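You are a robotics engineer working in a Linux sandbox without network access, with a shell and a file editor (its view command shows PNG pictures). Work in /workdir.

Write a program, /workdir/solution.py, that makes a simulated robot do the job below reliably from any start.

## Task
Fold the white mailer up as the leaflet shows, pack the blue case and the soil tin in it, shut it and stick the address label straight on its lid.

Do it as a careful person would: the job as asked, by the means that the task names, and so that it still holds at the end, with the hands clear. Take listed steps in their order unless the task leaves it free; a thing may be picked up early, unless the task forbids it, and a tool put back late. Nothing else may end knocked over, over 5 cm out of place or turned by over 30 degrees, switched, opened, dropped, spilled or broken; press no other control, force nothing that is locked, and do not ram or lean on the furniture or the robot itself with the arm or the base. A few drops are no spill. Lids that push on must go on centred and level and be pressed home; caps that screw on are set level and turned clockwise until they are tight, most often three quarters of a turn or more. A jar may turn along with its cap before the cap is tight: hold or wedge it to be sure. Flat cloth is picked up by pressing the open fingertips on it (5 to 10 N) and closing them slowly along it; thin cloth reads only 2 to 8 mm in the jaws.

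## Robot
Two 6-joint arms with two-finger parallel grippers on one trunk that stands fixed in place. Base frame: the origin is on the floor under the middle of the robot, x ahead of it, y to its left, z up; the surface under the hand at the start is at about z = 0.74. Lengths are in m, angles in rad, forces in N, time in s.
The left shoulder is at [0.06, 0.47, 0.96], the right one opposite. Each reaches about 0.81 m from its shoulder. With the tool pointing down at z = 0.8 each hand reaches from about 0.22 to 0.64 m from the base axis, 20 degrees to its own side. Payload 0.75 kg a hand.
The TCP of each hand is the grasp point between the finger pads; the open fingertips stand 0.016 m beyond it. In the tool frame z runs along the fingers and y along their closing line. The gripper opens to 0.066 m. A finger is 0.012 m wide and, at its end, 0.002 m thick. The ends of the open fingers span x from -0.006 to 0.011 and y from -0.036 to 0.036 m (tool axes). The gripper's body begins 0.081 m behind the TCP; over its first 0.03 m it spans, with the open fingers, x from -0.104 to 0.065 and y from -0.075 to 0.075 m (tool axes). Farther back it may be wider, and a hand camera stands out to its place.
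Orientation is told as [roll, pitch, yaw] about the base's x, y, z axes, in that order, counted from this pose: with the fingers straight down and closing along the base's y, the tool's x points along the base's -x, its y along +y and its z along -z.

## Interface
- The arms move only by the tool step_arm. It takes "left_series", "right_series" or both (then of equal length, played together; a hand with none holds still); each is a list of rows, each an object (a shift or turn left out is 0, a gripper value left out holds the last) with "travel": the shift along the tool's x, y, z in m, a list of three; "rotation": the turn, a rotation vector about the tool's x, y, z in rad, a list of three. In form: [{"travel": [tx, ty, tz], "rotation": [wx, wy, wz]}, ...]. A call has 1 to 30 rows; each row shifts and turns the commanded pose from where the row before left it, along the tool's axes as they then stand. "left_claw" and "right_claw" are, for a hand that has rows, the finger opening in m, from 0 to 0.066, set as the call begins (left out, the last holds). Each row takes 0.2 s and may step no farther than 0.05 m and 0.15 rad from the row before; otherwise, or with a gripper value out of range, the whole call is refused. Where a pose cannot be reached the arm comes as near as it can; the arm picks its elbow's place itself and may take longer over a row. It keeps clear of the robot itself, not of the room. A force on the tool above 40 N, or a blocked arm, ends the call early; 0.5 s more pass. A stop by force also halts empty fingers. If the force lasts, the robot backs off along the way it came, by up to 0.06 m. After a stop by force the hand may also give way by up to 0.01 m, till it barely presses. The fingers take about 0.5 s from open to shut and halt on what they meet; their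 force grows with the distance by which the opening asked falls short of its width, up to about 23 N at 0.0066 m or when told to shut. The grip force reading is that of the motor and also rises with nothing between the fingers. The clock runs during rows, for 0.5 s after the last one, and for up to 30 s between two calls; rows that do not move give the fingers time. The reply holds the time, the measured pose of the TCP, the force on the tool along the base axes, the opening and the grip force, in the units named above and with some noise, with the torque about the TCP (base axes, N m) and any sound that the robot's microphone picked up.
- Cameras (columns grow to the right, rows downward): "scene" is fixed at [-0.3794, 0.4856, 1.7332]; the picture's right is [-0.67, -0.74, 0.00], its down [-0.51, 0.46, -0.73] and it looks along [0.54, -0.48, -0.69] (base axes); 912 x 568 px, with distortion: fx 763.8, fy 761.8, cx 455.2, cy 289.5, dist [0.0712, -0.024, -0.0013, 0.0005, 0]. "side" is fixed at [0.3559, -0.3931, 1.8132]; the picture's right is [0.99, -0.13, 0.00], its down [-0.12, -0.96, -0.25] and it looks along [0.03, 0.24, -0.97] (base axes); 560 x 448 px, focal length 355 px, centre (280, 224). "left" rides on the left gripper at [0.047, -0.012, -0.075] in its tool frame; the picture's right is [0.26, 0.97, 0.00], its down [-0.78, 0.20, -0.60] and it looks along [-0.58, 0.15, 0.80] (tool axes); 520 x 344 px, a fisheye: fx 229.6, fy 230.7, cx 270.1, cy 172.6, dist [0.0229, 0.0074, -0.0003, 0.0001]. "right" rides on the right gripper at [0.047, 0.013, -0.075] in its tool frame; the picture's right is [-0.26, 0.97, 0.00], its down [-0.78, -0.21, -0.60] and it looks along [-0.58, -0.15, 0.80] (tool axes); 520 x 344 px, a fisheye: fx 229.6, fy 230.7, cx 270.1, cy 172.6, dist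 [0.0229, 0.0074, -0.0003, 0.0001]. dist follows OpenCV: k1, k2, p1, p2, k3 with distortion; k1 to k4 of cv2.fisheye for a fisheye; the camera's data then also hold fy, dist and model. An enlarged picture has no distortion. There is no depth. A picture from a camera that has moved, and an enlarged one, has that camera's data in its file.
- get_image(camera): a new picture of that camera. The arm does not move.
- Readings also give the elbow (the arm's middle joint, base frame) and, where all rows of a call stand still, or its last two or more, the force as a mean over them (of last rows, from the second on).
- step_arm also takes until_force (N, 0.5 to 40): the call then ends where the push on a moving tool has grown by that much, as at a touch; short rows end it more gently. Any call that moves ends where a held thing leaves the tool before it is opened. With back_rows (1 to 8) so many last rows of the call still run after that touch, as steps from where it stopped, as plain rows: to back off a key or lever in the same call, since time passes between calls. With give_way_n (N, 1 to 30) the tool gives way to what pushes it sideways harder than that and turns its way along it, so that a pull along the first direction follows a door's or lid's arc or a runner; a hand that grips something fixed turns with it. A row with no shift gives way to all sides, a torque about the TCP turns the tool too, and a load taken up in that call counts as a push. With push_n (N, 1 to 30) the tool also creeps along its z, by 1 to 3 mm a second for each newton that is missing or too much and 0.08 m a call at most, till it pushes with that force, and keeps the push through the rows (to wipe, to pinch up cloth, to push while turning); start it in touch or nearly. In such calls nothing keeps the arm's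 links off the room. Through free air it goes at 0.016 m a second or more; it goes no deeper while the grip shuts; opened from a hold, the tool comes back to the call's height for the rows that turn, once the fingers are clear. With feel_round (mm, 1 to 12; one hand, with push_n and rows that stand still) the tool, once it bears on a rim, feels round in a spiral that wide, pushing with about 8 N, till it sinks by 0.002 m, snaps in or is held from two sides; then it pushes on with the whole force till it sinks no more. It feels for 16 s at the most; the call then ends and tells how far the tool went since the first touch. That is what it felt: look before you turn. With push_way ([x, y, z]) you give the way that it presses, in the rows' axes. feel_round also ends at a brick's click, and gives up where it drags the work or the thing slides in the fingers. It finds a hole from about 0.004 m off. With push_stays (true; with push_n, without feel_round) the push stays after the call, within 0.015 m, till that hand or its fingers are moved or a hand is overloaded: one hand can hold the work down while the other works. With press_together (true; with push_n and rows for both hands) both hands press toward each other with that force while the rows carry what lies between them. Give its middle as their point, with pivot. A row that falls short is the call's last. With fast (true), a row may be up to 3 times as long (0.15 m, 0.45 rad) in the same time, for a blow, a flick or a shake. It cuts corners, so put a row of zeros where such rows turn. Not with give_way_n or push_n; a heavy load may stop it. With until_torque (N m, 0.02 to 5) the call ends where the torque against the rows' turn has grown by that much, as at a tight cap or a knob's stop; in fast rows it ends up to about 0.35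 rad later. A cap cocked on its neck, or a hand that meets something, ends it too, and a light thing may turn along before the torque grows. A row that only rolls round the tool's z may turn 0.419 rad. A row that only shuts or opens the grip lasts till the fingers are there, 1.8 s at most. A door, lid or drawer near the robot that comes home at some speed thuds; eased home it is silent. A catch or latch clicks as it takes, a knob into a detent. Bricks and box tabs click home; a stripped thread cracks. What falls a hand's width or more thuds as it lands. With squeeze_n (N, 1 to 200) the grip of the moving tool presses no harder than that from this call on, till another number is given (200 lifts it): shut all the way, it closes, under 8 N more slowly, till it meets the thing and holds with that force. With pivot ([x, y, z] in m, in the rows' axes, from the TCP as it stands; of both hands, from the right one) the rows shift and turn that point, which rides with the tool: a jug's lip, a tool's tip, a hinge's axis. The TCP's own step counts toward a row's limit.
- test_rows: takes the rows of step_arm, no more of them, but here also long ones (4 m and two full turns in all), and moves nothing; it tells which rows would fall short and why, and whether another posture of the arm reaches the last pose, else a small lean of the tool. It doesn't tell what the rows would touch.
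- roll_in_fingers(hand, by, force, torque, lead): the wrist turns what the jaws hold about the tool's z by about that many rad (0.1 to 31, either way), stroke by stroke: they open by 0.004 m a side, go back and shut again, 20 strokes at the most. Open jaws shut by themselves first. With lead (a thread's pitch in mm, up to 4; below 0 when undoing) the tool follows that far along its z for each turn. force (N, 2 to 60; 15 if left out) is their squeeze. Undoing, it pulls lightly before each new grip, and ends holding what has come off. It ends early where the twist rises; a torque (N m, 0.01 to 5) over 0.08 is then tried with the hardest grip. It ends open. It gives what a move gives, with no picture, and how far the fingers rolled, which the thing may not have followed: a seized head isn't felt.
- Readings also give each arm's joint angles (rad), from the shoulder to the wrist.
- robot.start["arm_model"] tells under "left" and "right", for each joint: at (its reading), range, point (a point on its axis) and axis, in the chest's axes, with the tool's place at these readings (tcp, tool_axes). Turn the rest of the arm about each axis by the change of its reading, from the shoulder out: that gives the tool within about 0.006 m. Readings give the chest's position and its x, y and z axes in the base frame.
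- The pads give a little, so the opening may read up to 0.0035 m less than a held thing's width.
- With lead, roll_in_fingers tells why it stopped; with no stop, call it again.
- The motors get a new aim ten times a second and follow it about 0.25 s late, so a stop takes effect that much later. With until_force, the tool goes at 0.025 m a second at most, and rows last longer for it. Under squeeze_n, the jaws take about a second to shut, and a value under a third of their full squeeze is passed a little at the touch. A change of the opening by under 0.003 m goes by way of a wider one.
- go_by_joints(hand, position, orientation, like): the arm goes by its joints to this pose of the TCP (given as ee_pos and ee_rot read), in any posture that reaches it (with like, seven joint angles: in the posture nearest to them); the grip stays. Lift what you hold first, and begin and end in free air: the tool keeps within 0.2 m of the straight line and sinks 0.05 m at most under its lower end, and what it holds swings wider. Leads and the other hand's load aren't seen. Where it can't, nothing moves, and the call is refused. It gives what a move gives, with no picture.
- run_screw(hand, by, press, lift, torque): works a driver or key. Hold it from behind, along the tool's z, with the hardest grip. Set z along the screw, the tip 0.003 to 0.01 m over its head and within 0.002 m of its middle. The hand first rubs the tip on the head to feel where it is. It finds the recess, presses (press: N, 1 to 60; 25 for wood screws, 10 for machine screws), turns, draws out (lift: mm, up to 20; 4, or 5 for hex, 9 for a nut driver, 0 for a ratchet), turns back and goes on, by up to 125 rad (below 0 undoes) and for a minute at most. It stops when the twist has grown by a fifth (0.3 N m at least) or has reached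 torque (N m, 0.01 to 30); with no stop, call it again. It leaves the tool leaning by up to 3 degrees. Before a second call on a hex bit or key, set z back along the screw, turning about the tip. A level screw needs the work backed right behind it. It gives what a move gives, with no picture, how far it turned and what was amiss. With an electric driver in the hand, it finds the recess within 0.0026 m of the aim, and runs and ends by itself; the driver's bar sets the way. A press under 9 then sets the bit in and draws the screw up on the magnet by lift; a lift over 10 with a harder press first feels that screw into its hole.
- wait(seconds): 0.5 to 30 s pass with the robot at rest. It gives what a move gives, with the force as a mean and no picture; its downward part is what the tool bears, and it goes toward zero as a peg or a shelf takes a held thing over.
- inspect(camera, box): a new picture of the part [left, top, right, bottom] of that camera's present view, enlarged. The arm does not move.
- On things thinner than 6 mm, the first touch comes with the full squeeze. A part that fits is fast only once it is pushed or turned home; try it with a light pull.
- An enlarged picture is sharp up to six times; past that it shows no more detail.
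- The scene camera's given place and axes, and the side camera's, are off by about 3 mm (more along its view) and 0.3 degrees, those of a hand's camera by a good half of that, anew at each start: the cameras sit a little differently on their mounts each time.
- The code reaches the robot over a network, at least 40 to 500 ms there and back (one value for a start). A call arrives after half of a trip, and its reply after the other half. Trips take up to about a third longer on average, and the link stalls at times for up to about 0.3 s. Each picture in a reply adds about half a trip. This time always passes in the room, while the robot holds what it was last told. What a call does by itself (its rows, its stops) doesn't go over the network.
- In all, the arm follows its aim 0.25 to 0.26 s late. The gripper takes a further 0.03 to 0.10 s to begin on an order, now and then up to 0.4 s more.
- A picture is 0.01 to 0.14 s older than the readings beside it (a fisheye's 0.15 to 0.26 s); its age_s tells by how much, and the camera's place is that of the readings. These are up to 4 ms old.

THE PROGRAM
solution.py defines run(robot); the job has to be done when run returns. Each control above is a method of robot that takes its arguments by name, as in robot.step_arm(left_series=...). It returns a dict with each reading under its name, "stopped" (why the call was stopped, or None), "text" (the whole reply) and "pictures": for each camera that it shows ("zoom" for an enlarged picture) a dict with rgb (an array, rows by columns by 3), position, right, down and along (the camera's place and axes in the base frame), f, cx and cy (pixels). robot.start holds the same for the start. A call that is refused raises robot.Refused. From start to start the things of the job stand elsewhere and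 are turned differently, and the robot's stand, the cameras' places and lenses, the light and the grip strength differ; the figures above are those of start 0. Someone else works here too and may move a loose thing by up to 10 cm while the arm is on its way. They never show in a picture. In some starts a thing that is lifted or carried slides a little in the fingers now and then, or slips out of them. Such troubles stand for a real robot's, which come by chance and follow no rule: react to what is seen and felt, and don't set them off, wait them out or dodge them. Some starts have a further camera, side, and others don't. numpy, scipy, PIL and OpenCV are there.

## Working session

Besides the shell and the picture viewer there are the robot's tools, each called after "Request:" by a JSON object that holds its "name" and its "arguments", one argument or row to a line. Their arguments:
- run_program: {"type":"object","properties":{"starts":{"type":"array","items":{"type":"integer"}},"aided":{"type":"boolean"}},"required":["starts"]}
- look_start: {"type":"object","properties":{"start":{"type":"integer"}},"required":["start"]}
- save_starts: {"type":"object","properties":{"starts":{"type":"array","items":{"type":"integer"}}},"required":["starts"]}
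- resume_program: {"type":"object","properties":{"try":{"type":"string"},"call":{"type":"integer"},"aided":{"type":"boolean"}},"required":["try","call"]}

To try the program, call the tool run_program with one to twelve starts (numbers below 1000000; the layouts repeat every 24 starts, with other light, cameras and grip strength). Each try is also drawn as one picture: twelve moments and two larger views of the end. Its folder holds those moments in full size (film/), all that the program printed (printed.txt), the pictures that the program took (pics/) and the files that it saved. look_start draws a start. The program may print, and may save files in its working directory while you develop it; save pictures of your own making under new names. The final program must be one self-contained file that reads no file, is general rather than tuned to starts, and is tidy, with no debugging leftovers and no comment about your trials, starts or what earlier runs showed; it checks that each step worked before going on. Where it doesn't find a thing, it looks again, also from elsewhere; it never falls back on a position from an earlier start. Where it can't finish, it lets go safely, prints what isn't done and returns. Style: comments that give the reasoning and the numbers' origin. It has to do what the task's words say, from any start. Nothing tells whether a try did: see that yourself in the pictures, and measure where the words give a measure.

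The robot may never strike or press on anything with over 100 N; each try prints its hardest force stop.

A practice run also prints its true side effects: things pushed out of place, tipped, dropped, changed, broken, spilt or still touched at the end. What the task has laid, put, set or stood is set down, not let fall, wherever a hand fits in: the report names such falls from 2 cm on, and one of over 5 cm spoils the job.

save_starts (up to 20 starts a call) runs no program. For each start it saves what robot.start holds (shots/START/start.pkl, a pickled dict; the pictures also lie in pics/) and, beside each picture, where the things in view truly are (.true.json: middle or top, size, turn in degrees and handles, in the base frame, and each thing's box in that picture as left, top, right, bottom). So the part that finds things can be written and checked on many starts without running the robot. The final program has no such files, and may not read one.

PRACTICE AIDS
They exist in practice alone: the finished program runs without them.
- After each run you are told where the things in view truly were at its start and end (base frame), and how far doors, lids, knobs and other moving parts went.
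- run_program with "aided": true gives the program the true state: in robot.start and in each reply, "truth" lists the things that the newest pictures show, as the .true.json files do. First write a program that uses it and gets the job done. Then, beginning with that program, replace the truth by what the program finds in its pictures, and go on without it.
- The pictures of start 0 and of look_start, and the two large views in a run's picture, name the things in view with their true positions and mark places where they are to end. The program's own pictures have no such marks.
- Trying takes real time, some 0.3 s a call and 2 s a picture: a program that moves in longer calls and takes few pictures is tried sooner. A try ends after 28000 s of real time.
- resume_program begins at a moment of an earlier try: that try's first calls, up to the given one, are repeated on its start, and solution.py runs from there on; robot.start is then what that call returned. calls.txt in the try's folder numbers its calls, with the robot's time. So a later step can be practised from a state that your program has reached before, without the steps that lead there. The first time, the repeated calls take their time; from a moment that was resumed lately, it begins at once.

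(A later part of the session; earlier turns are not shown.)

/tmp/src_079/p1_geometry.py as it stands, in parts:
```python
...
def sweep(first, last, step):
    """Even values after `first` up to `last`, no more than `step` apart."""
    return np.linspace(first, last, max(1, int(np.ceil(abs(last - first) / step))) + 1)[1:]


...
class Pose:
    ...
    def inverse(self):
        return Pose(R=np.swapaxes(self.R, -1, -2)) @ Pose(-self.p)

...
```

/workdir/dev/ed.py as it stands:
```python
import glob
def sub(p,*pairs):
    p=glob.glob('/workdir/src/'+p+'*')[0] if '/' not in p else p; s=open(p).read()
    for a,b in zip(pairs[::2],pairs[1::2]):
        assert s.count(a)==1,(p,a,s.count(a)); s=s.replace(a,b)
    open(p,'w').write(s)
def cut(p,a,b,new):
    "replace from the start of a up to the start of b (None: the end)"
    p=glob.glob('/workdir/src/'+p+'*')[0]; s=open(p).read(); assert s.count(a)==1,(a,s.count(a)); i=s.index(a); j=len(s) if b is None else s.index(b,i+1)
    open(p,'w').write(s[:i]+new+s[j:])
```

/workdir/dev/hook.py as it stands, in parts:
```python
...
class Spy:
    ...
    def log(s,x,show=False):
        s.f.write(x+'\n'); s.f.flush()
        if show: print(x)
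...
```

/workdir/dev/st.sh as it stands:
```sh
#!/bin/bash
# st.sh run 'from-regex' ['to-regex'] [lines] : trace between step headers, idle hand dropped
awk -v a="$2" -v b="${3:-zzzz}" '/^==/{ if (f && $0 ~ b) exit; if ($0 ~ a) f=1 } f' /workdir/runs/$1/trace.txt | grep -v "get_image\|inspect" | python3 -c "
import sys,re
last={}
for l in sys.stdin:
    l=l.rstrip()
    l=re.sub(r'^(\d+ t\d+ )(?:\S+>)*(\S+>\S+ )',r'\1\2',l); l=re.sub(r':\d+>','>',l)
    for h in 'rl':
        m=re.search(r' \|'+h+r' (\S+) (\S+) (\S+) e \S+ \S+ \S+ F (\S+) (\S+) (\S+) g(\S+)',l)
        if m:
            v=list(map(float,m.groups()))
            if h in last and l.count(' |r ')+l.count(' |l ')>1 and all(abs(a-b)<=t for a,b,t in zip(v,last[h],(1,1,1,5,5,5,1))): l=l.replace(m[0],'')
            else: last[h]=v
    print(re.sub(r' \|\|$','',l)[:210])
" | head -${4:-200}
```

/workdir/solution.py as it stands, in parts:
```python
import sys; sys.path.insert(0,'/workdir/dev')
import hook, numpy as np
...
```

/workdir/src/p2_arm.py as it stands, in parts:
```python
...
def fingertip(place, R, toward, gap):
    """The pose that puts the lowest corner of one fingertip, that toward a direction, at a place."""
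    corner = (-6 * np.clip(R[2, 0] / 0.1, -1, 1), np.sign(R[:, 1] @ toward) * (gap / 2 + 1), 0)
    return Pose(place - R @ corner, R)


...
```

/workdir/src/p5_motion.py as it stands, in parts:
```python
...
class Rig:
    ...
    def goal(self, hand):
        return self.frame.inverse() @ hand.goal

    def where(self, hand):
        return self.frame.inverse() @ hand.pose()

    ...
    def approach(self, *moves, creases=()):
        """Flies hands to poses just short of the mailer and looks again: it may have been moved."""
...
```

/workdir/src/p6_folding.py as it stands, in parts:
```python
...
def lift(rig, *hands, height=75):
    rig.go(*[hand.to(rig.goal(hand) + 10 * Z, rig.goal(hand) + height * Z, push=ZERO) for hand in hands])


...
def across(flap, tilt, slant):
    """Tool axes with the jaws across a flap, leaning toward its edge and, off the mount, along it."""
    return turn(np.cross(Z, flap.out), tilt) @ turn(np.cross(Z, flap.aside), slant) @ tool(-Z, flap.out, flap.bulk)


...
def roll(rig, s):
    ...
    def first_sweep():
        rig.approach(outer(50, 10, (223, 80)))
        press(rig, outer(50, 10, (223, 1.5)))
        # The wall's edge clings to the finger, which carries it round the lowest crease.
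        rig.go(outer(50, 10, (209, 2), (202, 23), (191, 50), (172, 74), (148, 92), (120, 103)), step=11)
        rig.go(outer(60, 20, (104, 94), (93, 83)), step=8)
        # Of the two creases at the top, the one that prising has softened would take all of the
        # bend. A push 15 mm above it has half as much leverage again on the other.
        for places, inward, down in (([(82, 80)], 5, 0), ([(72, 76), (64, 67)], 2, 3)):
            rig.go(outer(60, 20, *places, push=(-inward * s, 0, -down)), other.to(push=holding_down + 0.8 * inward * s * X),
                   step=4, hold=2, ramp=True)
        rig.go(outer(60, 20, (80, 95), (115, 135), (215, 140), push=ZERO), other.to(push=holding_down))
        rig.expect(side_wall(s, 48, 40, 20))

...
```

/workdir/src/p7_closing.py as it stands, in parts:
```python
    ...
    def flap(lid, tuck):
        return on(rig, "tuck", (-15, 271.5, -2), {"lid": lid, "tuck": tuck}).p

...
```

```bash
cd /workdir; python - <<'EOF'
import sys; sys.path.insert(0,'/workdir/dev')
from ed import *
sub('p6','[(72, 76), (64, 67)]','[(75, 76), (70, 68)]')
EOF
python dev/build.py >/dev/null 2>&1 --help; head -3 solution.py; cat dev/build.py
```

```text
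"""Fold the white mailer, pack the blue case and the soil tin, shut it and stick the label on.

Card springs back to about 0.55 of the angle it was folded to, so each flap is first prised off
import glob,types,sys
def text(): return ''.join(open(f).read() for f in sorted(glob.glob('/workdir/src/p*.py'))).rstrip()+'\n'
def module():
    if 'sol' in sys.modules: return sys.modules['sol']
    m=types.ModuleType('sol'); sys.modules['sol']=m; t=text()
    import linecache; linecache.cache['sol.py']=(len(t),None,t.splitlines(True),'sol.py')
    exec(compile(t,'sol.py','exec'),m.__dict__); return m
if __name__=='__main__': open('/workdir/solution.py','w').write(text())
```

```bash
cd /workdir; cat > dev/x1.py <<'EOF'
import sys; sys.path.insert(0,'/workdir/dev')
import hook, numpy as np
S=hook.S; from functools import partial
Z=S.Z; orig=S.prise
def trial(rig,side,flap,tilt,press,pinch,top):
    hand=rig.hands[side]; heel=flap.hinge+(flap.length-63)*flap.out+1.5*Z
    at=lambda gap,raised=0:S.fingertip(heel,S.across(flap,tilt-raised,0),-flap.out,gap)
    pressing=partial(hand.to,push=-press*Z,contact=at(62).inverse()(heel))
    def st():
        w=rig.where(hand); return f'tilt {np.degrees(np.arcsin(-w.R[:,2]@flap.out)):.2f} y {w.p[1]:.1f} z {w.p[2]:.2f} g {hand.gap:.1f}'
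    rig.go(hand.to(at(66)+5*Z,claw=66,push=S.ZERO),step=12,hold=1,squeeze=200)
    rig.go(pressing(at(66)),step=2,hold=1); a=st()
    rig.go(pressing(at(57),claw=40),step=2,hold=4,squeeze=pinch); b=st()
    rig.go(pressing(*[at(57,r) for r in S.sweep(0,top,6)])); fw=rig.robot.T.get('front',(np.nan,0))
    rig.robot.log(f'TRIAL {tilt} {press} {pinch} | {a} | {b} | {st()} FW {fw[0] if fw[1]==rig.robot.n else None}')
    rig.go(hand.to(at(60,top)+3*Z,claw=66,push=S.ZERO),hold=1,squeeze=200)
def prise(rig,side,flap,**k):
    if flap.name=='front' and not isinstance(rig,S.Rehearsal) and rig.attempt==0:
        hand=rig.hands[side]; heel=flap.hinge+(flap.length-63)*flap.out+1.5*Z
        rig.approach(hand.to(S.fingertip(heel,S.across(flap,2.8,0),-flap.out,66)+40*Z,claw=66))
        for a in [(t,17,12) for t in (1.6,2.2,2.8,3.4,4,5)]+[(t,p,q) for p,q in ((17,8),(21,15),(12,10)) for t in (2.8,3.6)]:
            try: trial(rig,side,flap,*a,8)
            except S.Setback as e: rig.robot.log(f'TRIAL {a} {e}'); rig.go(hand.to(rig.goal(hand)+15*Z,claw=66,push=S.ZERO),hold=2); rig.fly(hand,S.fingertip(heel,S.across(flap,2.8,0),-flap.out,66)+40*Z)
        S.lift(rig,hand,height=35)
    orig(rig,side,flap,**k)
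S.prise=prise
def run(robot): hook.run(robot,trust=True,tries=2,until=1300)
EOF
cp dev/x1.py solution.py; python -c "
import solution"
```

```text
(no output)
```

Request:
{"name": "run_program", "arguments": {
  "starts": [14,6,3,20],
  "aided": true
}}

```text
start 14: the program ran to its end; ended at 794 s after 493 calls; force stops 1, the hardest at 40 N; side effects: none; picture: runs/084_start14/film.png
truly, at the start (base frame, m): white mailer middle [0.324, 0.005, 0.741], turned -89.0 degrees; blue case middle [0.468, -0.297, 0.757], turned 19.0 degrees; white mailer inside top [0.328, 0.005, 0.743], turned -89.0 degrees; soil tin middle [0.494, -0.37, 0.757], turned 19.0 degrees; address label middle [0.312, 0.359, 0.815], turned -76.0 degrees; white mailer left outer wall middle [0.322, 0.127, 0.741], turned to -0.0 degrees (shut 90.0, open 0.0); white mailer left back ear middle [0.409, 0.122, 0.741], turned to 0.0 degrees (shut 90.0, open 0.0); white mailer back wall middle [0.412, 0.006, 0.741], turned to -0.0 degrees (shut 90.0, open 0.0); white mailer left wall top middle [0.322, 0.16, 0.741], turned to 0.0 degrees (shut 90.0, open 0.0); white mailer left front ear middle [0.235, 0.12, 0.741], turned to -0.0 degrees (shut 90.0, open 0.0); white mailer front wall middle [0.236, 0.003, 0.741], turned to 0.0 degrees (shut 90.0, open 0.0); white mailer left inner wall middle [0.321, 0.191, 0.741], turned to 0.0 degrees (shut 90.0, open 0.0); white mailer left lid wing middle [0.498, 0.111, 0.741], turned to 0.0 degrees (shut 90.0, open 0.0); white mailer lid middle [0.498, 0.007, 0.741], turned to -0.0 degrees (shut 90.0, open 0.0); white mailer right outer wall middle [0.325, -0.118, 0.741], turned to -0.0 degrees (shut 90.0, open 0.0);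 white mailer right back ear middle [0.412, -0.11, 0.741], turned to 0.0 degrees (shut 90.0, open 0.0)
truly, at the end (base frame, m): white mailer middle [0.413, -0.016, 0.741], turned -99.0 degrees; blue case middle [0.468, -0.297, 0.757], turned 19.0 degrees; white mailer inside top [0.416, -0.017, 0.743], turned -99.0 degrees; soil tin middle [0.494, -0.37, 0.757], turned 19.0 degrees; address label middle [0.312, 0.359, 0.815], turned -76.0 degrees; white mailer left inner wall middle [0.43, 0.097, 0.803], turned to 61.3 degrees (shut 90.0, open 0.0); white mailer left wall top middle [0.433, 0.119, 0.783], turned to 41.2 degrees (shut 90.0, open 0.0); white mailer left front ear middle [0.389, 0.08, 0.773], turned to 85.2 degrees (shut 90.0, open 0.0); white mailer left outer wall middle [0.43, 0.097, 0.761], turned to 41.2 degrees (shut 90.0, open 0.0); white mailer right lid wing middle [0.541, -0.14, 0.82], turned to 0.1 degrees (shut 90.0, open 0.0); white mailer left back ear middle [0.487, 0.065, 0.779], turned to 85.6 degrees (shut 90.0, open 0.0); white mailer right back ear middle [0.46, -0.116, 0.779], turned to 87.3 degrees (shut 90.0, open 0.0); white mailer right inner wall middle [0.385, -0.201, 0.746], turned to 9.1 degrees (shut 90.0, open 0.0); white mailer right wall top middle [0.389, -0.17, 0.742], turned to -0.3 degrees (shut 90.0, open 0.0); white mailer right front ear middle [0.362, -0.104, 0.773], turned to 81.7 degrees (shut 90.0, open 0.0); white mailer right outer wall middle [0.394, -0.138, 0.742], turned to 0.1 degrees (shut 90.0, open 0.0)
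truly, parts that move: white mailer left outer wall turns from 90 (shut) to 0 (open) degrees: -0 at the start, -0.2 to 92 on the way, 41.2 at the end; white mailer left back ear turns from 90 (shut) to 0 (open) degrees: 0 at the start, 0 to 164.7 on the way, 85.6 at the end; white mailer back wall turns from 90 (shut) to 0 (open) degrees: -0 at the start, -0.2 to 86.3 on the way, 42.3 at the end; white mailer left wall top turns from 90 (shut) to 0 (open) degrees: 0 at the start, -0.1 to 78.8 on the way, 41.2 at the end; white mailer left front ear turns from 90 (shut) to 0 (open) degrees: -0 at the start, -4.8 to 149.5 on the way, 85.2 at the end; white mailer front wall turns from 90 (shut) to 0 (open) degrees: 0 at the start, 0 to 137 on the way, 81.6 at the end; white mailer left inner wall turns from 90 (shut) to 0 (open) degrees: 0 at the start, 0 to 117.1 on the way, 61.3 at the end; white mailer left lid wing turns from 90 (shut) to 0 (open) degrees: 0 at the start, 0 to 0.2 on the way, 0.2 at the end
Trying again to lift the front wall: the mailer has moved.
== 227 t344 lift the front wall #2
Trying again to lift the front wall: the edge slipped from the fingertip.
== 255 t397 lift the front wall #3
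   LOOK 411 -14 -100 unsure err [ 4.6  0.3 -1. ] lO=52(52?) lI=109(69?) agree 259/382 cpu 2.5 WRONG
Trying again to roll one side wall: the side wall's tabs do not catch.
== 466 t743 roll one side wall #2
Trying again to roll one side wall: stopped in row 2 (right hand): the force on the tool passed its limit at 40 N (the readings are from after the stop); the commanded pose is now the measured one.
== 493 t794 roll one side wall #3
HALT at roll one side wall
END calls 493 t 794 pics 119 lO=41 lBE=86 BW=42 lR=41 lFE=85 FW=82 lI=61 rBE=87 rI=9 rFE=82

start 6: the program ran to its end; ended at 1210 s after 798 calls; force stops 2, the hardest at 46 N; side effects: none; picture: runs/084_start6/film.png
truly, at the start (base frame, m): white mailer middle [0.351, -0.084, 0.741], turned -96.0 degrees; blue case middle [0.528, -0.396, 0.757], turned 166.0 degrees; white mailer inside top [0.355, -0.084, 0.743], turned -96.0 degrees; soil tin middle [0.547, -0.32, 0.757], turned 166.0 degrees; address label middle [0.388, 0.29, 0.815], turned -115.0 degrees; outgoing samples board middle [0.539, -0.349, 0.744], turned 166.0 degrees; white mailer right inner wall middle [0.333, -0.27, 0.741], turned to 0.0 degrees (shut 90.0, open 0.0); white mailer right wall top middle [0.336, -0.238, 0.741], turned to 0.0 degrees (shut 90.0, open 0.0); white mailer right back ear middle [0.426, -0.208, 0.741], turned to 0.0 degrees (shut 90.0, open 0.0); white mailer right outer wall middle [0.339, -0.206, 0.741], turned to -0.0 degrees (shut 90.0, open 0.0); white mailer left front ear middle [0.277, 0.04, 0.741], turned to -0.0 degrees (shut 90.0, open 0.0); white mailer right lid wing middle [0.516, -0.204, 0.741], turned to 0.0 degrees (shut 90.0, open 0.0); white mailer left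 outer wall middle [0.363, 0.038, 0.741], turned to -0.0 degrees (shut 90.0, open 0.0); white mailer front wall middle [0.264, -0.075, 0.741], turned to -0.0 degrees (shut 90.0, open 0.0); white mailer left wall top middle [0.367, 0.07, 0.741], turned to 0.0 degrees (shut 90.0, open 0.0); white mailer left inner wall middle [0.37, 0.102, 0.741], turned to 0.0 degrees (shut 90.0, open 0.0)
truly, at the end (base frame, m): white mailer middle [0.353, -0.084, 0.741], turned -91.0 degrees; blue case middle [0.333, -0.09, 0.752], turned -89.0 degrees; white mailer inside top [0.357, -0.084, 0.743], turned -91.0 degrees; soil tin middle [0.376, -0.117, 0.752], turned -154.0 degrees; address label middle [0.356, -0.086, 0.799], turned -92.0 degrees; white mailer left wall top middle [0.354, 0.006, 0.8], turned to 90.2 degrees (shut 90.0, open 0.0); white mailer right wall top middle [0.351, -0.174, 0.799], turned to 92.8 degrees (shut 90.0, open 0.0); white mailer left outer wall middle [0.355, 0.01, 0.771], turned to 89.5 degrees (shut 90.0, open 0.0); white mailer right outer wall middle [0.351, -0.177, 0.771], turned to 89.5 degrees (shut 90.0, open 0.0); white mailer right back ear middle [0.386, -0.175, 0.771], turned to 89.5 degrees (shut 90.0, open 0.0); white mailer left inner wall middle [0.354, 0.002, 0.771], turned to 89.1 degrees (shut 90.0, open 0.0); white mailer right inner wall middle [0.351, -0.17, 0.771], turned to 86.5 degrees (shut 90.0, open 0.0); white mailer left back ear middle [0.39, 0.005, 0.771], turned to 89.5 degrees (shut 90.0, open 0.0); white mailer left lid wing middle [0.361, -0.006, 0.776], turned to 101.6 degrees (shut 90.0, open 0.0); white mailer right lid wing middle [0.358, -0.162, 0.776], turned to 99.9 degrees (shut 90.0, open 0.0); white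 mailer left front ear middle [0.322, 0.007, 0.769], turned to 89.5 degrees (shut 90.0, open 0.0)
truly, parts that move: white mailer right inner wall turns from 90 (shut) to 0 (open) degrees: 0 at the start, 0 to 111.5 on the way, 86.5 at the end; white mailer right wall top turns from 90 (shut) to 0 (open) degrees: 0 at the start, 0 to 93.8 on the way, 92.8 at the end; white mailer right back ear turns from 90 (shut) to 0 (open) degrees: 0 at the start, 0 to 165.7 on the way, 89.5 at the end; white mailer right outer wall turns from 90 (shut) to 0 (open) degrees: -0 at the start, -0.2 to 91 on the way, 89.5 at the end; white mailer left front ear turns from 90 (shut) to 0 (open) degrees: -0 at the start, -14.2 to 149.4 on the way, 89.5 at the end; white mailer right lid wing turns from 90 (shut) to 0 (open) degrees: 0 at the start, -0.6 to 172 on the way, 99.9 at the end; white mailer left outer wall turns from 90 (shut) to 0 (open) degrees: -0 at the start, -0.2 to 90.8 on the way, 89.5 at the end; white mailer front wall turns from 90 (shut) to 0 (open) degrees: -0 at the start, -0 to 141.6 on the way, 90.6 at the end
Trying again to lift the front wall: the mailer has moved.
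== 233 t339 lift the front wall #2
Trying again to lift the front wall: the edge slipped from the fingertip.
== 299 t433 lift the front wall #3
   FIND blue case [426.5 -21.4   3. ] FAILED err [3.7 0.9 0. ] yaw 1
== 666 t1010 shut the lid #2
   LOOK 396 -20 -75 err [-0.  -0.6  0. ] L=91(97) agree 176/200 cpu 0.5 WRONG
   LOOK 355 -85 -91 unsure err [ 2.3 -0.3 -0. ] L=60(98) agree 103/131 cpu 1.5 WRONG
== 798 t1209 shut the lid #3
HALT at shut the lid
END calls 798 t 1209 pics 205 rI=86 rR=93 rBE=90 rO=90 lFE=90 rW=100 lO=90 FW=91 lR=90 lI=89 rFE=90 BW=85 L=98 lBE=90 lW=102 T=81

start 3: the program ran to its end; ended at 744 s after 496 calls; force stops 1, the hardest at 43 N; side effects: post tubes was dropped, not set down; blue case was let fall 10 cm into its place; picture: runs/084_start3/film.png
truly, at the start (base frame, m): white mailer middle [0.341, -0.035, 0.741], turned -88.0 degrees; blue case middle [0.56, -0.356, 0.757], turned 145.0 degrees; white mailer inside top [0.345, -0.035, 0.743], turned -88.0 degrees; soil tin middle [0.605, -0.292, 0.757], turned 145.0 degrees; address label middle [0.365, 0.363, 0.815], turned -86.0 degrees; white mailer left outer wall middle [0.337, 0.087, 0.741], turned to -0.0 degrees (shut 90.0, open 0.0); white mailer left wall top middle [0.336, 0.12, 0.741], turned to 0.0 degrees (shut 90.0, open 0.0); white mailer left inner wall middle [0.335, 0.152, 0.741], turned to 0.0 degrees (shut 90.0, open 0.0); white mailer left back ear middle [0.424, 0.083, 0.741], turned to 0.0 degrees (shut 90.0, open 0.0); white mailer left front ear middle [0.251, 0.078, 0.741], turned to -0.0 degrees (shut 90.0, open 0.0); white mailer back wall middle [0.429, -0.033, 0.741], turned to -0.0 degrees (shut 90.0, open 0.0);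 white mailer front wall middle [0.253, -0.038, 0.741], turned to -0.0 degrees (shut 90.0, open 0.0); white mailer left lid wing middle [0.513, 0.073, 0.741], turned to 0.0 degrees (shut 90.0, open 0.0); white mailer lid middle [0.515, -0.03, 0.741], turned to -0.0 degrees (shut 90.0, open 0.0); white mailer right outer wall middle [0.344, -0.158, 0.741], turned to -0.0 degrees (shut 90.0, open 0.0); white mailer right back ear middle [0.431, -0.149, 0.741], turned to 0.0 degrees (shut 90.0, open 0.0)
truly, at the end (base frame, m): white mailer middle [0.323, -0.001, 0.741], turned -89.0 degrees; blue case middle [0.567, -0.353, 0.757], turned 148.0 degrees; white mailer inside top [0.327, -0.001, 0.743], turned -89.0 degrees; soil tin middle [0.606, -0.29, 0.757], turned 145.0 degrees; address label middle [0.365, 0.363, 0.815], turned -86.0 degrees; white mailer right lid wing middle [0.395, -0.104, 0.858], turned to 0.1 degrees (shut 90.0, open 0.0); white mailer left lid wing middle [0.393, 0.103, 0.858], turned to 0.2 degrees (shut 90.0, open 0.0); white mailer right wall top middle [0.324, -0.091, 0.8], turned to 80.8 degrees (shut 90.0, open 0.0); white mailer left wall top middle [0.322, 0.089, 0.8], turned to 79.2 degrees (shut 90.0, open 0.0); white mailer right outer wall middle [0.324, -0.095, 0.771], turned to 89.5 degrees (shut 90.0, open 0.0); white mailer left outer wall middle [0.322, 0.092, 0.771], turned to 89.6 degrees (shut 90.0, open 0.0); white mailer right inner wall middle [0.324, -0.088, 0.772], turned to 98.4 degrees (shut 90.0, open 0.0); white mailer left inner wall middle [0.322, 0.085, 0.772], turned to 99.9 degrees (shut 90.0, open 0.0); white mailer right back ear middle [0.36, -0.091, 0.772], turned to 89.5 degrees (shut 90.0, open 0.0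); white mailer left back ear middle [0.358, 0.089, 0.772], turned to 89.5 degrees (shut 90.0, open 0.0); white mailer left front ear middle [0.287, 0.089, 0.771], turned to 89.5 degrees (shut 90.0, open 0.0)
truly, parts that move: white mailer left outer wall turns from 90 (shut) to 0 (open) degrees: -0 at the start, -0.2 to 90.5 on the way, 89.6 at the end; white mailer left wall top turns from 90 (shut) to 0 (open) degrees: 0 at the start, 0 to 95.7 on the way, 79.2 at the end; white mailer left inner wall turns from 90 (shut) to 0 (open) degrees: 0 at the start, 0 to 110.9 on the way, 99.9 at the end; white mailer left back ear turns from 90 (shut) to 0 (open) degrees: 0 at the start, 0 to 167 on the way, 89.5 at the end; white mailer left front ear turns from 90 (shut) to 0 (open) degrees: -0 at the start, -18 to 149.9 on the way, 89.5 at the end; white mailer back wall turns from 90 (shut) to 0 (open) degrees: -0 at the start, -0.3 to 88.3 on the way, 84 at the end; white mailer front wall turns from 90 (shut) to 0 (open) degrees: -0 at the start, -0 to 142.7 on the way, 85.3 at the end; white mailer left lid wing turns from 90 (shut) to 0 (open) degrees: 0 at the start, 0 to 0.2 on the way, 0.2 at the end
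Trying again to lift the front wall: the mailer has moved.
== 231 t346 lift the front wall #2
Trying again to lift the front wall: the edge slipped from the fingertip.
== 247 t370 lift the front wall #3
Trying again to pack the case: stopped in row 9 (right hand): the held thing left the tool; the commanded pose is now the measured one.
== 464 t702 pack the case #2
   FIND blue case [ 570.2 -347.8    8. ] FAILED err [2.8 1.6 0. ] yaw 1
Trying again to pack the case: stopped in row 1 (right hand): the held thing left the tool; the commanded pose is now the measured one.
   LOOK 319 1 -89 FAILED err [-1.7  0.4 -0.2] agree 223/507 cpu 3.6 WRONG
== 496 t742 pack the case #3
HALT at pack the case
END calls 496 t 742 pics 135 lO=90 lR=79 lI=100 lBE=90 lFE=90 BW=84 FW=85 rO=90 rBE=90 rI=98 rR=81 rFE=90

start 20: the program ran to its end; ended at 1263 s after 732 calls; force stops 1, the hardest at 40 N; side effects: none; picture: runs/084_start20/film.png
truly, at the start (base frame, m): white mailer middle [0.34, -0.015, 0.741], turned -93.0 degrees; blue case middle [0.45, -0.315, 0.757], turned -54.0 degrees; white mailer inside top [0.344, -0.015, 0.743], turned -93.0 degrees; soil tin middle [0.387, -0.361, 0.757], turned -54.0 degrees; address label middle [0.348, 0.336, 0.815], turned -101.0 degrees; white mailer left outer wall middle [0.346, 0.108, 0.741], turned to -0.0 degrees (shut 90.0, open 0.0); white mailer right inner wall middle [0.332, -0.201, 0.741], turned to 0.0 degrees (shut 90.0, open 0.0); white mailer left wall top middle [0.347, 0.14, 0.741], turned to 0.0 degrees (shut 90.0, open 0.0); white mailer right wall top middle [0.333, -0.17, 0.741], turned to 0.0 degrees (shut 90.0, open 0.0); white mailer left front ear middle [0.259, 0.105, 0.741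], turned to -0.0 degrees (shut 90.0, open 0.0); white mailer left back ear middle [0.432, 0.097, 0.741], turned to 0.0 degrees (shut 90.0, open 0.0); white mailer right outer wall middle [0.335, -0.137, 0.741], turned to -0.0 degrees (shut 90.0, open 0.0); white mailer left inner wall middle [0.348, 0.172, 0.741], turned to 0.0 degrees (shut 90.0, open 0.0); white mailer front wall middle [0.252, -0.011, 0.741], turned to -0.0 degrees (shut 90.0, open 0.0); white mailer back wall middle [0.428, -0.019, 0.741], turned to -0.0 degrees (shut 90.0, open 0.0); outgoing samples board middle [0.412, -0.343, 0.744], turned -54.0 degrees
truly, at the end (base frame, m): white mailer middle [0.414, -0.038, 0.741], turned -80.0 degrees; blue case middle [0.403, -0.057, 0.752], turned 102.0 degrees; white mailer inside top [0.418, -0.037, 0.743], turned -80.0 degrees; address label middle [0.419, -0.039, 0.799], turned -79.0 degrees; label feeder middle [0.388, 0.328, 0.777], turned -101.0 degrees; outgoing samples board middle [0.412, -0.343, 0.744], turned -54.0 degrees; white mailer right wall top middle [0.43, -0.126, 0.8], turned to 78.0 degrees (shut 90.0, open 0.0); white mailer right front ear middle [0.398, -0.132, 0.769], turned to 89.5 degrees (shut 90.0, open 0.0); white mailer right outer wall middle [0.431, -0.13, 0.771], turned to 89.6 degrees (shut 90.0, open 0.0); white mailer right inner wall middle [0.429, -0.123, 0.772], turned to 101.1 degrees (shut 90.0, open 0.0); white mailer right lid wing middle [0.432, -0.113, 0.776], turned to 102.5 degrees (shut 90.0, open 0.0); white mailer right back ear middle [0.464, -0.12, 0.771], turned to 89.5 degrees (shut 90.0, open 0.0); white mailer left wall top middle [0.398, 0.051, 0.8], turned to 77.1 degrees (shut 90.0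, open 0.0); white mailer front wall middle [0.356, -0.048, 0.77], turned to 91.3 degrees (shut 90.0, open 0.0); white mailer tuck flap middle [0.361, -0.047, 0.769], turned to 83.3 degrees (shut 90.0, open 0.0); white mailer left outer wall middle [0.397, 0.054, 0.771], turned to 89.6 degrees (shut 90.0, open 0.0)
truly, parts that move: white mailer left outer wall turns from 90 (shut) to 0 (open) degrees: -0 at the start, -0.2 to 91.4 on the way, 89.6 at the end; white mailer right inner wall turns from 90 (shut) to 0 (open) degrees: 0 at the start, 0 to 112.6 on the way, 101.1 at the end; white mailer left wall top turns from 90 (shut) to 0 (open) degrees: 0 at the start, 0 to 81.6 on the way, 77.1 at the end; white mailer right wall top turns from 90 (shut) to 0 (open) degrees: 0 at the start, -0.2 to 85.5 on the way, 78 at the end; white mailer left front ear turns from 90 (shut) to 0 (open) degrees: -0 at the start, -4.6 to 150.1 on the way, 89.5 at the end; white mailer left back ear turns from 90 (shut) to 0 (open) degrees: 0 at the start, 0 to 167.4 on the way, 89.5 at the end; white mailer right outer wall turns from 90 (shut) to 0 (open) degrees: -0 at the start, -0.2 to 91 on the way, 89.6 at the end; white mailer left inner wall turns from 90 (shut) to 0 (open) degrees: 0 at the start, 0 to 111.4 on the way, 102 at the end
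Trying again to lift the front wall: the mailer has moved.
== 226 t375 lift the front wall #2
Trying again to lift the front wall: the edge slipped from the fingertip.
== 242 t401 lift the front wall #3
END calls 732 t 1263 pics 183 lO=90 rI=101 lR=77 rR=78 lFE=90 lBE=90 rO=90 lI=102 FW=91 BW=86 rBE=90 rFE=90 rW=102 L=96 T=83 lW=102
```

View /workdir/runs/084_start20/film.png

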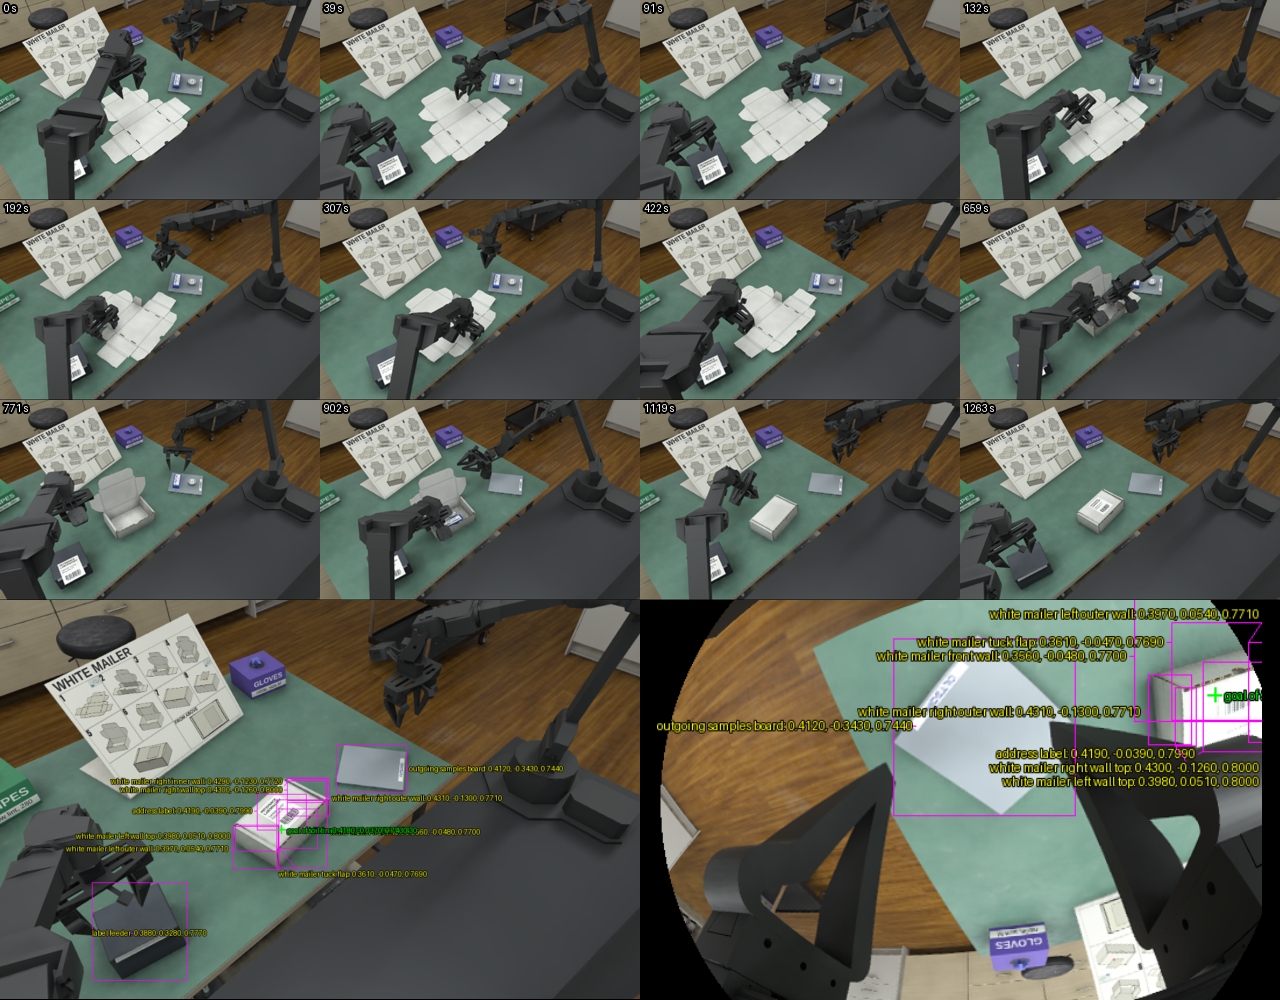

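```bash
cd /workdir; for k in 14 6 3 20; do echo $k; grep TRIAL runs/084_start$k/trace.txt | cut -c7-150; done
```

```text
14
1.6 17 12 | tilt 1.29 y -89.1 z 2.00 g 65.8 | tilt 0.58 y -86.4 z 2.52 g 59.3 | tilt -6.58 y -78.6 z 5.15 g 40.0 FW 0.4
2.2 17 12 | tilt 1.51 y -92.3 z 1.87 g 65.5 | tilt 1.15 y -86.9 z 2.25 g 55.1 | tilt -6.19 y -79.5 z 5.03 g 40.0 FW 0.1
2.8 17 12 | tilt 1.93 y -90.9 z 1.85 g 65.5 | tilt 1.87 y -84.9 z 1.80 g 53.0 | tilt -5.48 y -79.7 z 4.89 g 40.0 FW 0.1
3.4 17 12 | tilt 2.29 y -92.2 z 1.59 g 65.8 | tilt 2.39 y -84.3 z 1.78 g 48.1 | tilt -5.08 y -81.0 z 4.52 g 39.8 FW 0.1
4 17 12 | tilt 2.84 y -90.3 z 1.83 g 65.3 | tilt 2.92 y -84.5 z 1.75 g 42.9 | tilt -4.78 y -83.3 z 4.65 g 40.0 FW 0.1
5 17 12 | tilt 3.49 y -90.9 z 2.17 g 66.0 | tilt 2.92 y -96.1 z 1.43 g 50.4 | tilt -3.96 y -90.7 z 4.19 g 39.0 FW 0.0
2.8 17 8 | tilt 1.81 y -92.6 z 1.86 g 65.3 | tilt 2.10 y -80.5 z 2.10 g 40.0 | tilt -5.48 y -80.4 z 4.68 g 39.5 FW 0.0
3.6 17 8 | tilt 2.39 y -92.0 z 1.62 g 65.3 | tilt 2.77 y -81.3 z 1.86 g 42.9 | tilt -4.67 y -79.7 z 4.57 g 39.8 FW 0.0
2.8 21 15 | tilt 1.96 y -90.6 z 1.57 g 65.8 | tilt 1.91 y -79.3 z 2.01 g 40.3 | tilt -5.49 y -79.1 z 4.70 g 39.8 FW 0.0
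3.6 21 15 | tilt 2.35 y -91.3 z 1.60 g 65.3 | tilt 2.74 y -80.4 z 1.79 g 40.3 | tilt -4.89 y -80.0 z 4.61 g 39.5 FW 0.0
2.8 12 10 | tilt 2.21 y -91.4 z 1.69 g 65.3 | tilt 2.18 y -80.2 z 2.13 g 42.1 | tilt -5.67 y -81.1 z 5.29 g 44.2 FW 0.0
3.6 12 10 | tilt 2.91 y -89.8 z 2.08 g 65.8 | tilt 2.89 y -81.4 z 1.84 g 39.5 | tilt -4.90 y -81.4 z 4.75 g 39.5 FW -0.0
6
1.6 17 12 | tilt 0.99 y -90.0 z 1.63 g 65.3 | tilt 0.76 y -87.1 z 1.85 g 58.8 | tilt -6.12 y -79.2 z 4.49 g 40.8 FW 1.0
2.2 17 12 | tilt 1.64 y -92.0 z 1.30 g 65.3 | tilt 1.11 y -86.5 z 1.63 g 53.7 | tilt -6.00 y -80.4 z 4.48 g 39.8 FW 0.1
2.8 17 12 | tilt 2.05 y -91.5 z 0.97 g 64.9 | tilt 2.10 y -83.6 z 1.25 g 48.6 | tilt -5.48 y -83.4 z 5.23 g 47.9 FW 5.5
3.4 17 12 | tilt 2.40 y -92.0 z 0.85 g 66.0 | tilt 2.68 y -82.1 z 1.12 g 44.5 | tilt -4.61 y -81.5 z 3.83 g 40.1 FW 0.1
4 17 12 | tilt 3.05 y -91.5 z 1.21 g 65.3 | tilt 3.27 y -82.6 z 0.98 g 40.1 | tilt -4.37 y -83.0 z 3.90 g 39.8 FW 0.0
5 17 12 | tilt 4.17 y -91.2 z 1.76 g 65.3 | tilt 3.45 y -88.6 z 0.78 g 39.1 | tilt -4.31 y -88.6 z 3.70 g 38.8 FW 0.0
2.8 17 8 | tilt 2.05 y -91.9 z 1.17 g 64.9 | tilt 2.32 y -80.1 z 1.34 g 41.5 | tilt -5.60 y -79.6 z 4.34 g 39.4 FW 0.0
3.6 17 8 | tilt 2.52 y -91.9 z 0.84 g 65.3 | tilt 3.03 y -80.3 z 1.09 g 41.1 | tilt -4.49 y -80.1 z 4.02 g 41.1 FW -0.0
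2.8 21 15 | tilt 1.53 y -94.0 z 1.21 g 65.3 | tilt 2.15 y -81.0 z 1.45 g 39.4 | tilt -5.65 y -81.3 z 4.04 g 39.4 FW -0.0
(2.8, 21, 15) stopped in row 2 (right hand): the force on the tool passed its limit at 46 N (the readings are from after the stop); the commande
3.6 21 15 | tilt 2.76 y -91.4 z 0.92 g 65.6 | tilt 3.21 y -82.1 z 0.98 g 40.5 | tilt -4.61 y -82.0 z 3.73 g 40.1 FW -0.0
(3.6, 21, 15) stopped in row 2 (right hand): the force on the tool passed its limit at 42 N (the readings are from after the stop); the commande
2.8 12 10 | tilt 2.00 y -91.0 z 1.07 g 64.3 | tilt 2.79 y -79.7 z 1.20 g 40.1 | tilt -4.90 y -79.7 z 4.16 g 39.8 FW -0.0
3.6 12 10 | tilt 2.76 y -90.7 z 1.13 g 66.0 | tilt 3.43 y -81.1 z 0.96 g 40.1 | tilt -4.32 y -81.2 z 3.80 g 40.1 FW -0.0
3
1.6 17 12 | tilt 0.98 y -91.2 z 2.48 g 65.8 | tilt 0.85 y -87.3 z 2.66 g 57.8 | tilt -7.04 y -86.6 z 6.81 g 57.0 FW 7.1
2.2 17 12 | tilt 1.69 y -91.1 z 1.72 g 65.9 | tilt 1.44 y -86.5 z 1.74 g 56.6 | tilt -6.33 y -86.2 z 6.01 g 56.5 FW 8.5
2.8 17 12 | tilt 2.12 y -91.5 z 1.87 g 65.9 | tilt 1.94 y -86.4 z 1.95 g 53.9 | tilt -5.36 y -85.9 z 6.07 g 53.9 FW 7.5
3.4 17 12 | tilt 2.85 y -90.1 z 1.52 g 65.9 | tilt 2.35 y -84.4 z 1.96 g 53.4 | tilt -5.01 y -83.8 z 5.68 g 53.4 FW 7.4
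4 17 12 | tilt 3.27 y -91.8 z 1.15 g 65.9 | tilt 3.25 y -87.4 z 1.18 g 57.0 | tilt -4.27 y -79.4 z 4.49 g 39.8 FW 0.1
5 17 12 | tilt 4.25 y -91.4 z 0.42 g 65.9 | tilt 4.11 y -87.1 z 0.84 g 57.4 | tilt -3.42 y -79.7 z 4.49 g 41.6 FW 0.1
2.8 17 8 | tilt 2.12 y -90.7 z 1.94 g 65.8 | tilt 2.29 y -80.9 z 2.12 g 45.8 | tilt -5.34 y -78.0 z 4.94 g 40.2 FW 0.1
3.6 17 8 | tilt 2.86 y -91.7 z 1.49 g 65.9 | tilt 2.73 y -87.5 z 1.82 g 57.4 | tilt -4.74 y -80.3 z 4.95 g 42.1 FW 0.1
2.8 21 15 | tilt 1.95 y -91.4 z 1.63 g 65.9 | tilt 2.18 y -80.6 z 2.21 g 41.4 | tilt -5.20 y -79.7 z 5.16 g 39.7 FW 0.1
3.6 21 15 | tilt 2.80 y -90.9 z 1.52 g 65.8 | tilt 2.67 y -87.2 z 1.50 g 57.4 | tilt -4.67 y -79.0 z 4.74 g 39.7 FW 0.1
(3.6, 21, 15) stopped in row 2 (left hand): the force on the tool passed its limit at 43 N (the readings are from after the stop); the commanded
2.8 12 10 | tilt 2.23 y -90.1 z 1.70 g 65.9 | tilt 2.32 y -78.2 z 2.36 g 41.1 | tilt -4.93 y -77.4 z 4.95 g 39.8 FW 0.0
3.6 12 10 | tilt 3.09 y -90.0 z 1.31 g 65.9 | tilt 3.06 y -86.3 z 1.56 g 58.9 | tilt -4.69 y -77.2 z 4.98 g 40.2 FW 0.1
20
1.6 17 12 | tilt 1.26 y -88.7 z 3.57 g 65.5 | tilt 0.87 y -85.9 z 3.72 g 59.7 | tilt -6.79 y -85.1 z 7.81 g 58.9 FW 7.0
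2.2 17 12 | tilt 1.75 y -89.9 z 3.15 g 65.8 | tilt 1.47 y -86.0 z 3.38 g 57.1 | tilt -6.28 y -85.7 z 7.37 g 56.8 FW 7.9
2.8 17 12 | tilt 2.25 y -90.3 z 2.94 g 65.8 | tilt 2.15 y -84.7 z 3.16 g 54.5 | tilt -5.59 y -77.3 z 6.45 g 39.7 FW 0.1
3.4 17 12 | tilt 2.65 y -91.8 z 2.60 g 65.3 | tilt 2.48 y -90.2 z 2.70 g 61.5 | tilt -4.92 y -80.4 z 6.40 g 41.2 FW 0.1
4 17 12 | tilt 3.55 y -90.2 z 2.07 g 66.1 | tilt 3.20 y -89.0 z 2.44 g 63.8 | tilt -4.30 y -81.2 z 6.16 g 47.0 FW 0.1
(5, 17, 12) stopped in row 3 (left hand): the force on the tool passed its limit at 40 N (the readings are from after the stop); the commanded p
2.8 17 8 | tilt 2.09 y -89.8 z 3.17 g 66.1 | tilt 2.27 y -80.1 z 3.36 g 45.8 | tilt -5.08 y -77.9 z 6.16 g 40.9 FW 0.2
3.6 17 8 | tilt 2.82 y -91.4 z 2.76 g 65.8 | tilt 2.76 y -89.5 z 2.48 g 62.1 | tilt -4.86 y -80.2 z 6.35 g 42.9 FW 0.1
2.8 21 15 | tilt 2.35 y -89.8 z 3.08 g 66.1 | tilt 2.04 y -78.0 z 3.46 g 40.9 | tilt -5.20 y -77.6 z 6.51 g 39.7 FW 0.1
3.6 21 15 | tilt 2.64 y -90.9 z 2.49 g 65.5 | tilt 2.64 y -89.6 z 2.60 g 62.6 | tilt -4.92 y -79.7 z 6.11 g 40.0 FW 0.1
2.8 12 10 | tilt 2.37 y -89.6 z 3.00 g 66.1 | tilt 2.28 y -78.5 z 3.33 g 40.6 | tilt -4.80 y -78.6 z 6.30 g 40.3 FW 0.1
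3.6 12 10 | tilt 3.10 y -90.6 z 2.46 g 65.8 | tilt 3.10 y -89.3 z 2.47 g 63.2 | tilt -4.81 y -81.9 z 6.31 g 46.4 FW 0.0
```

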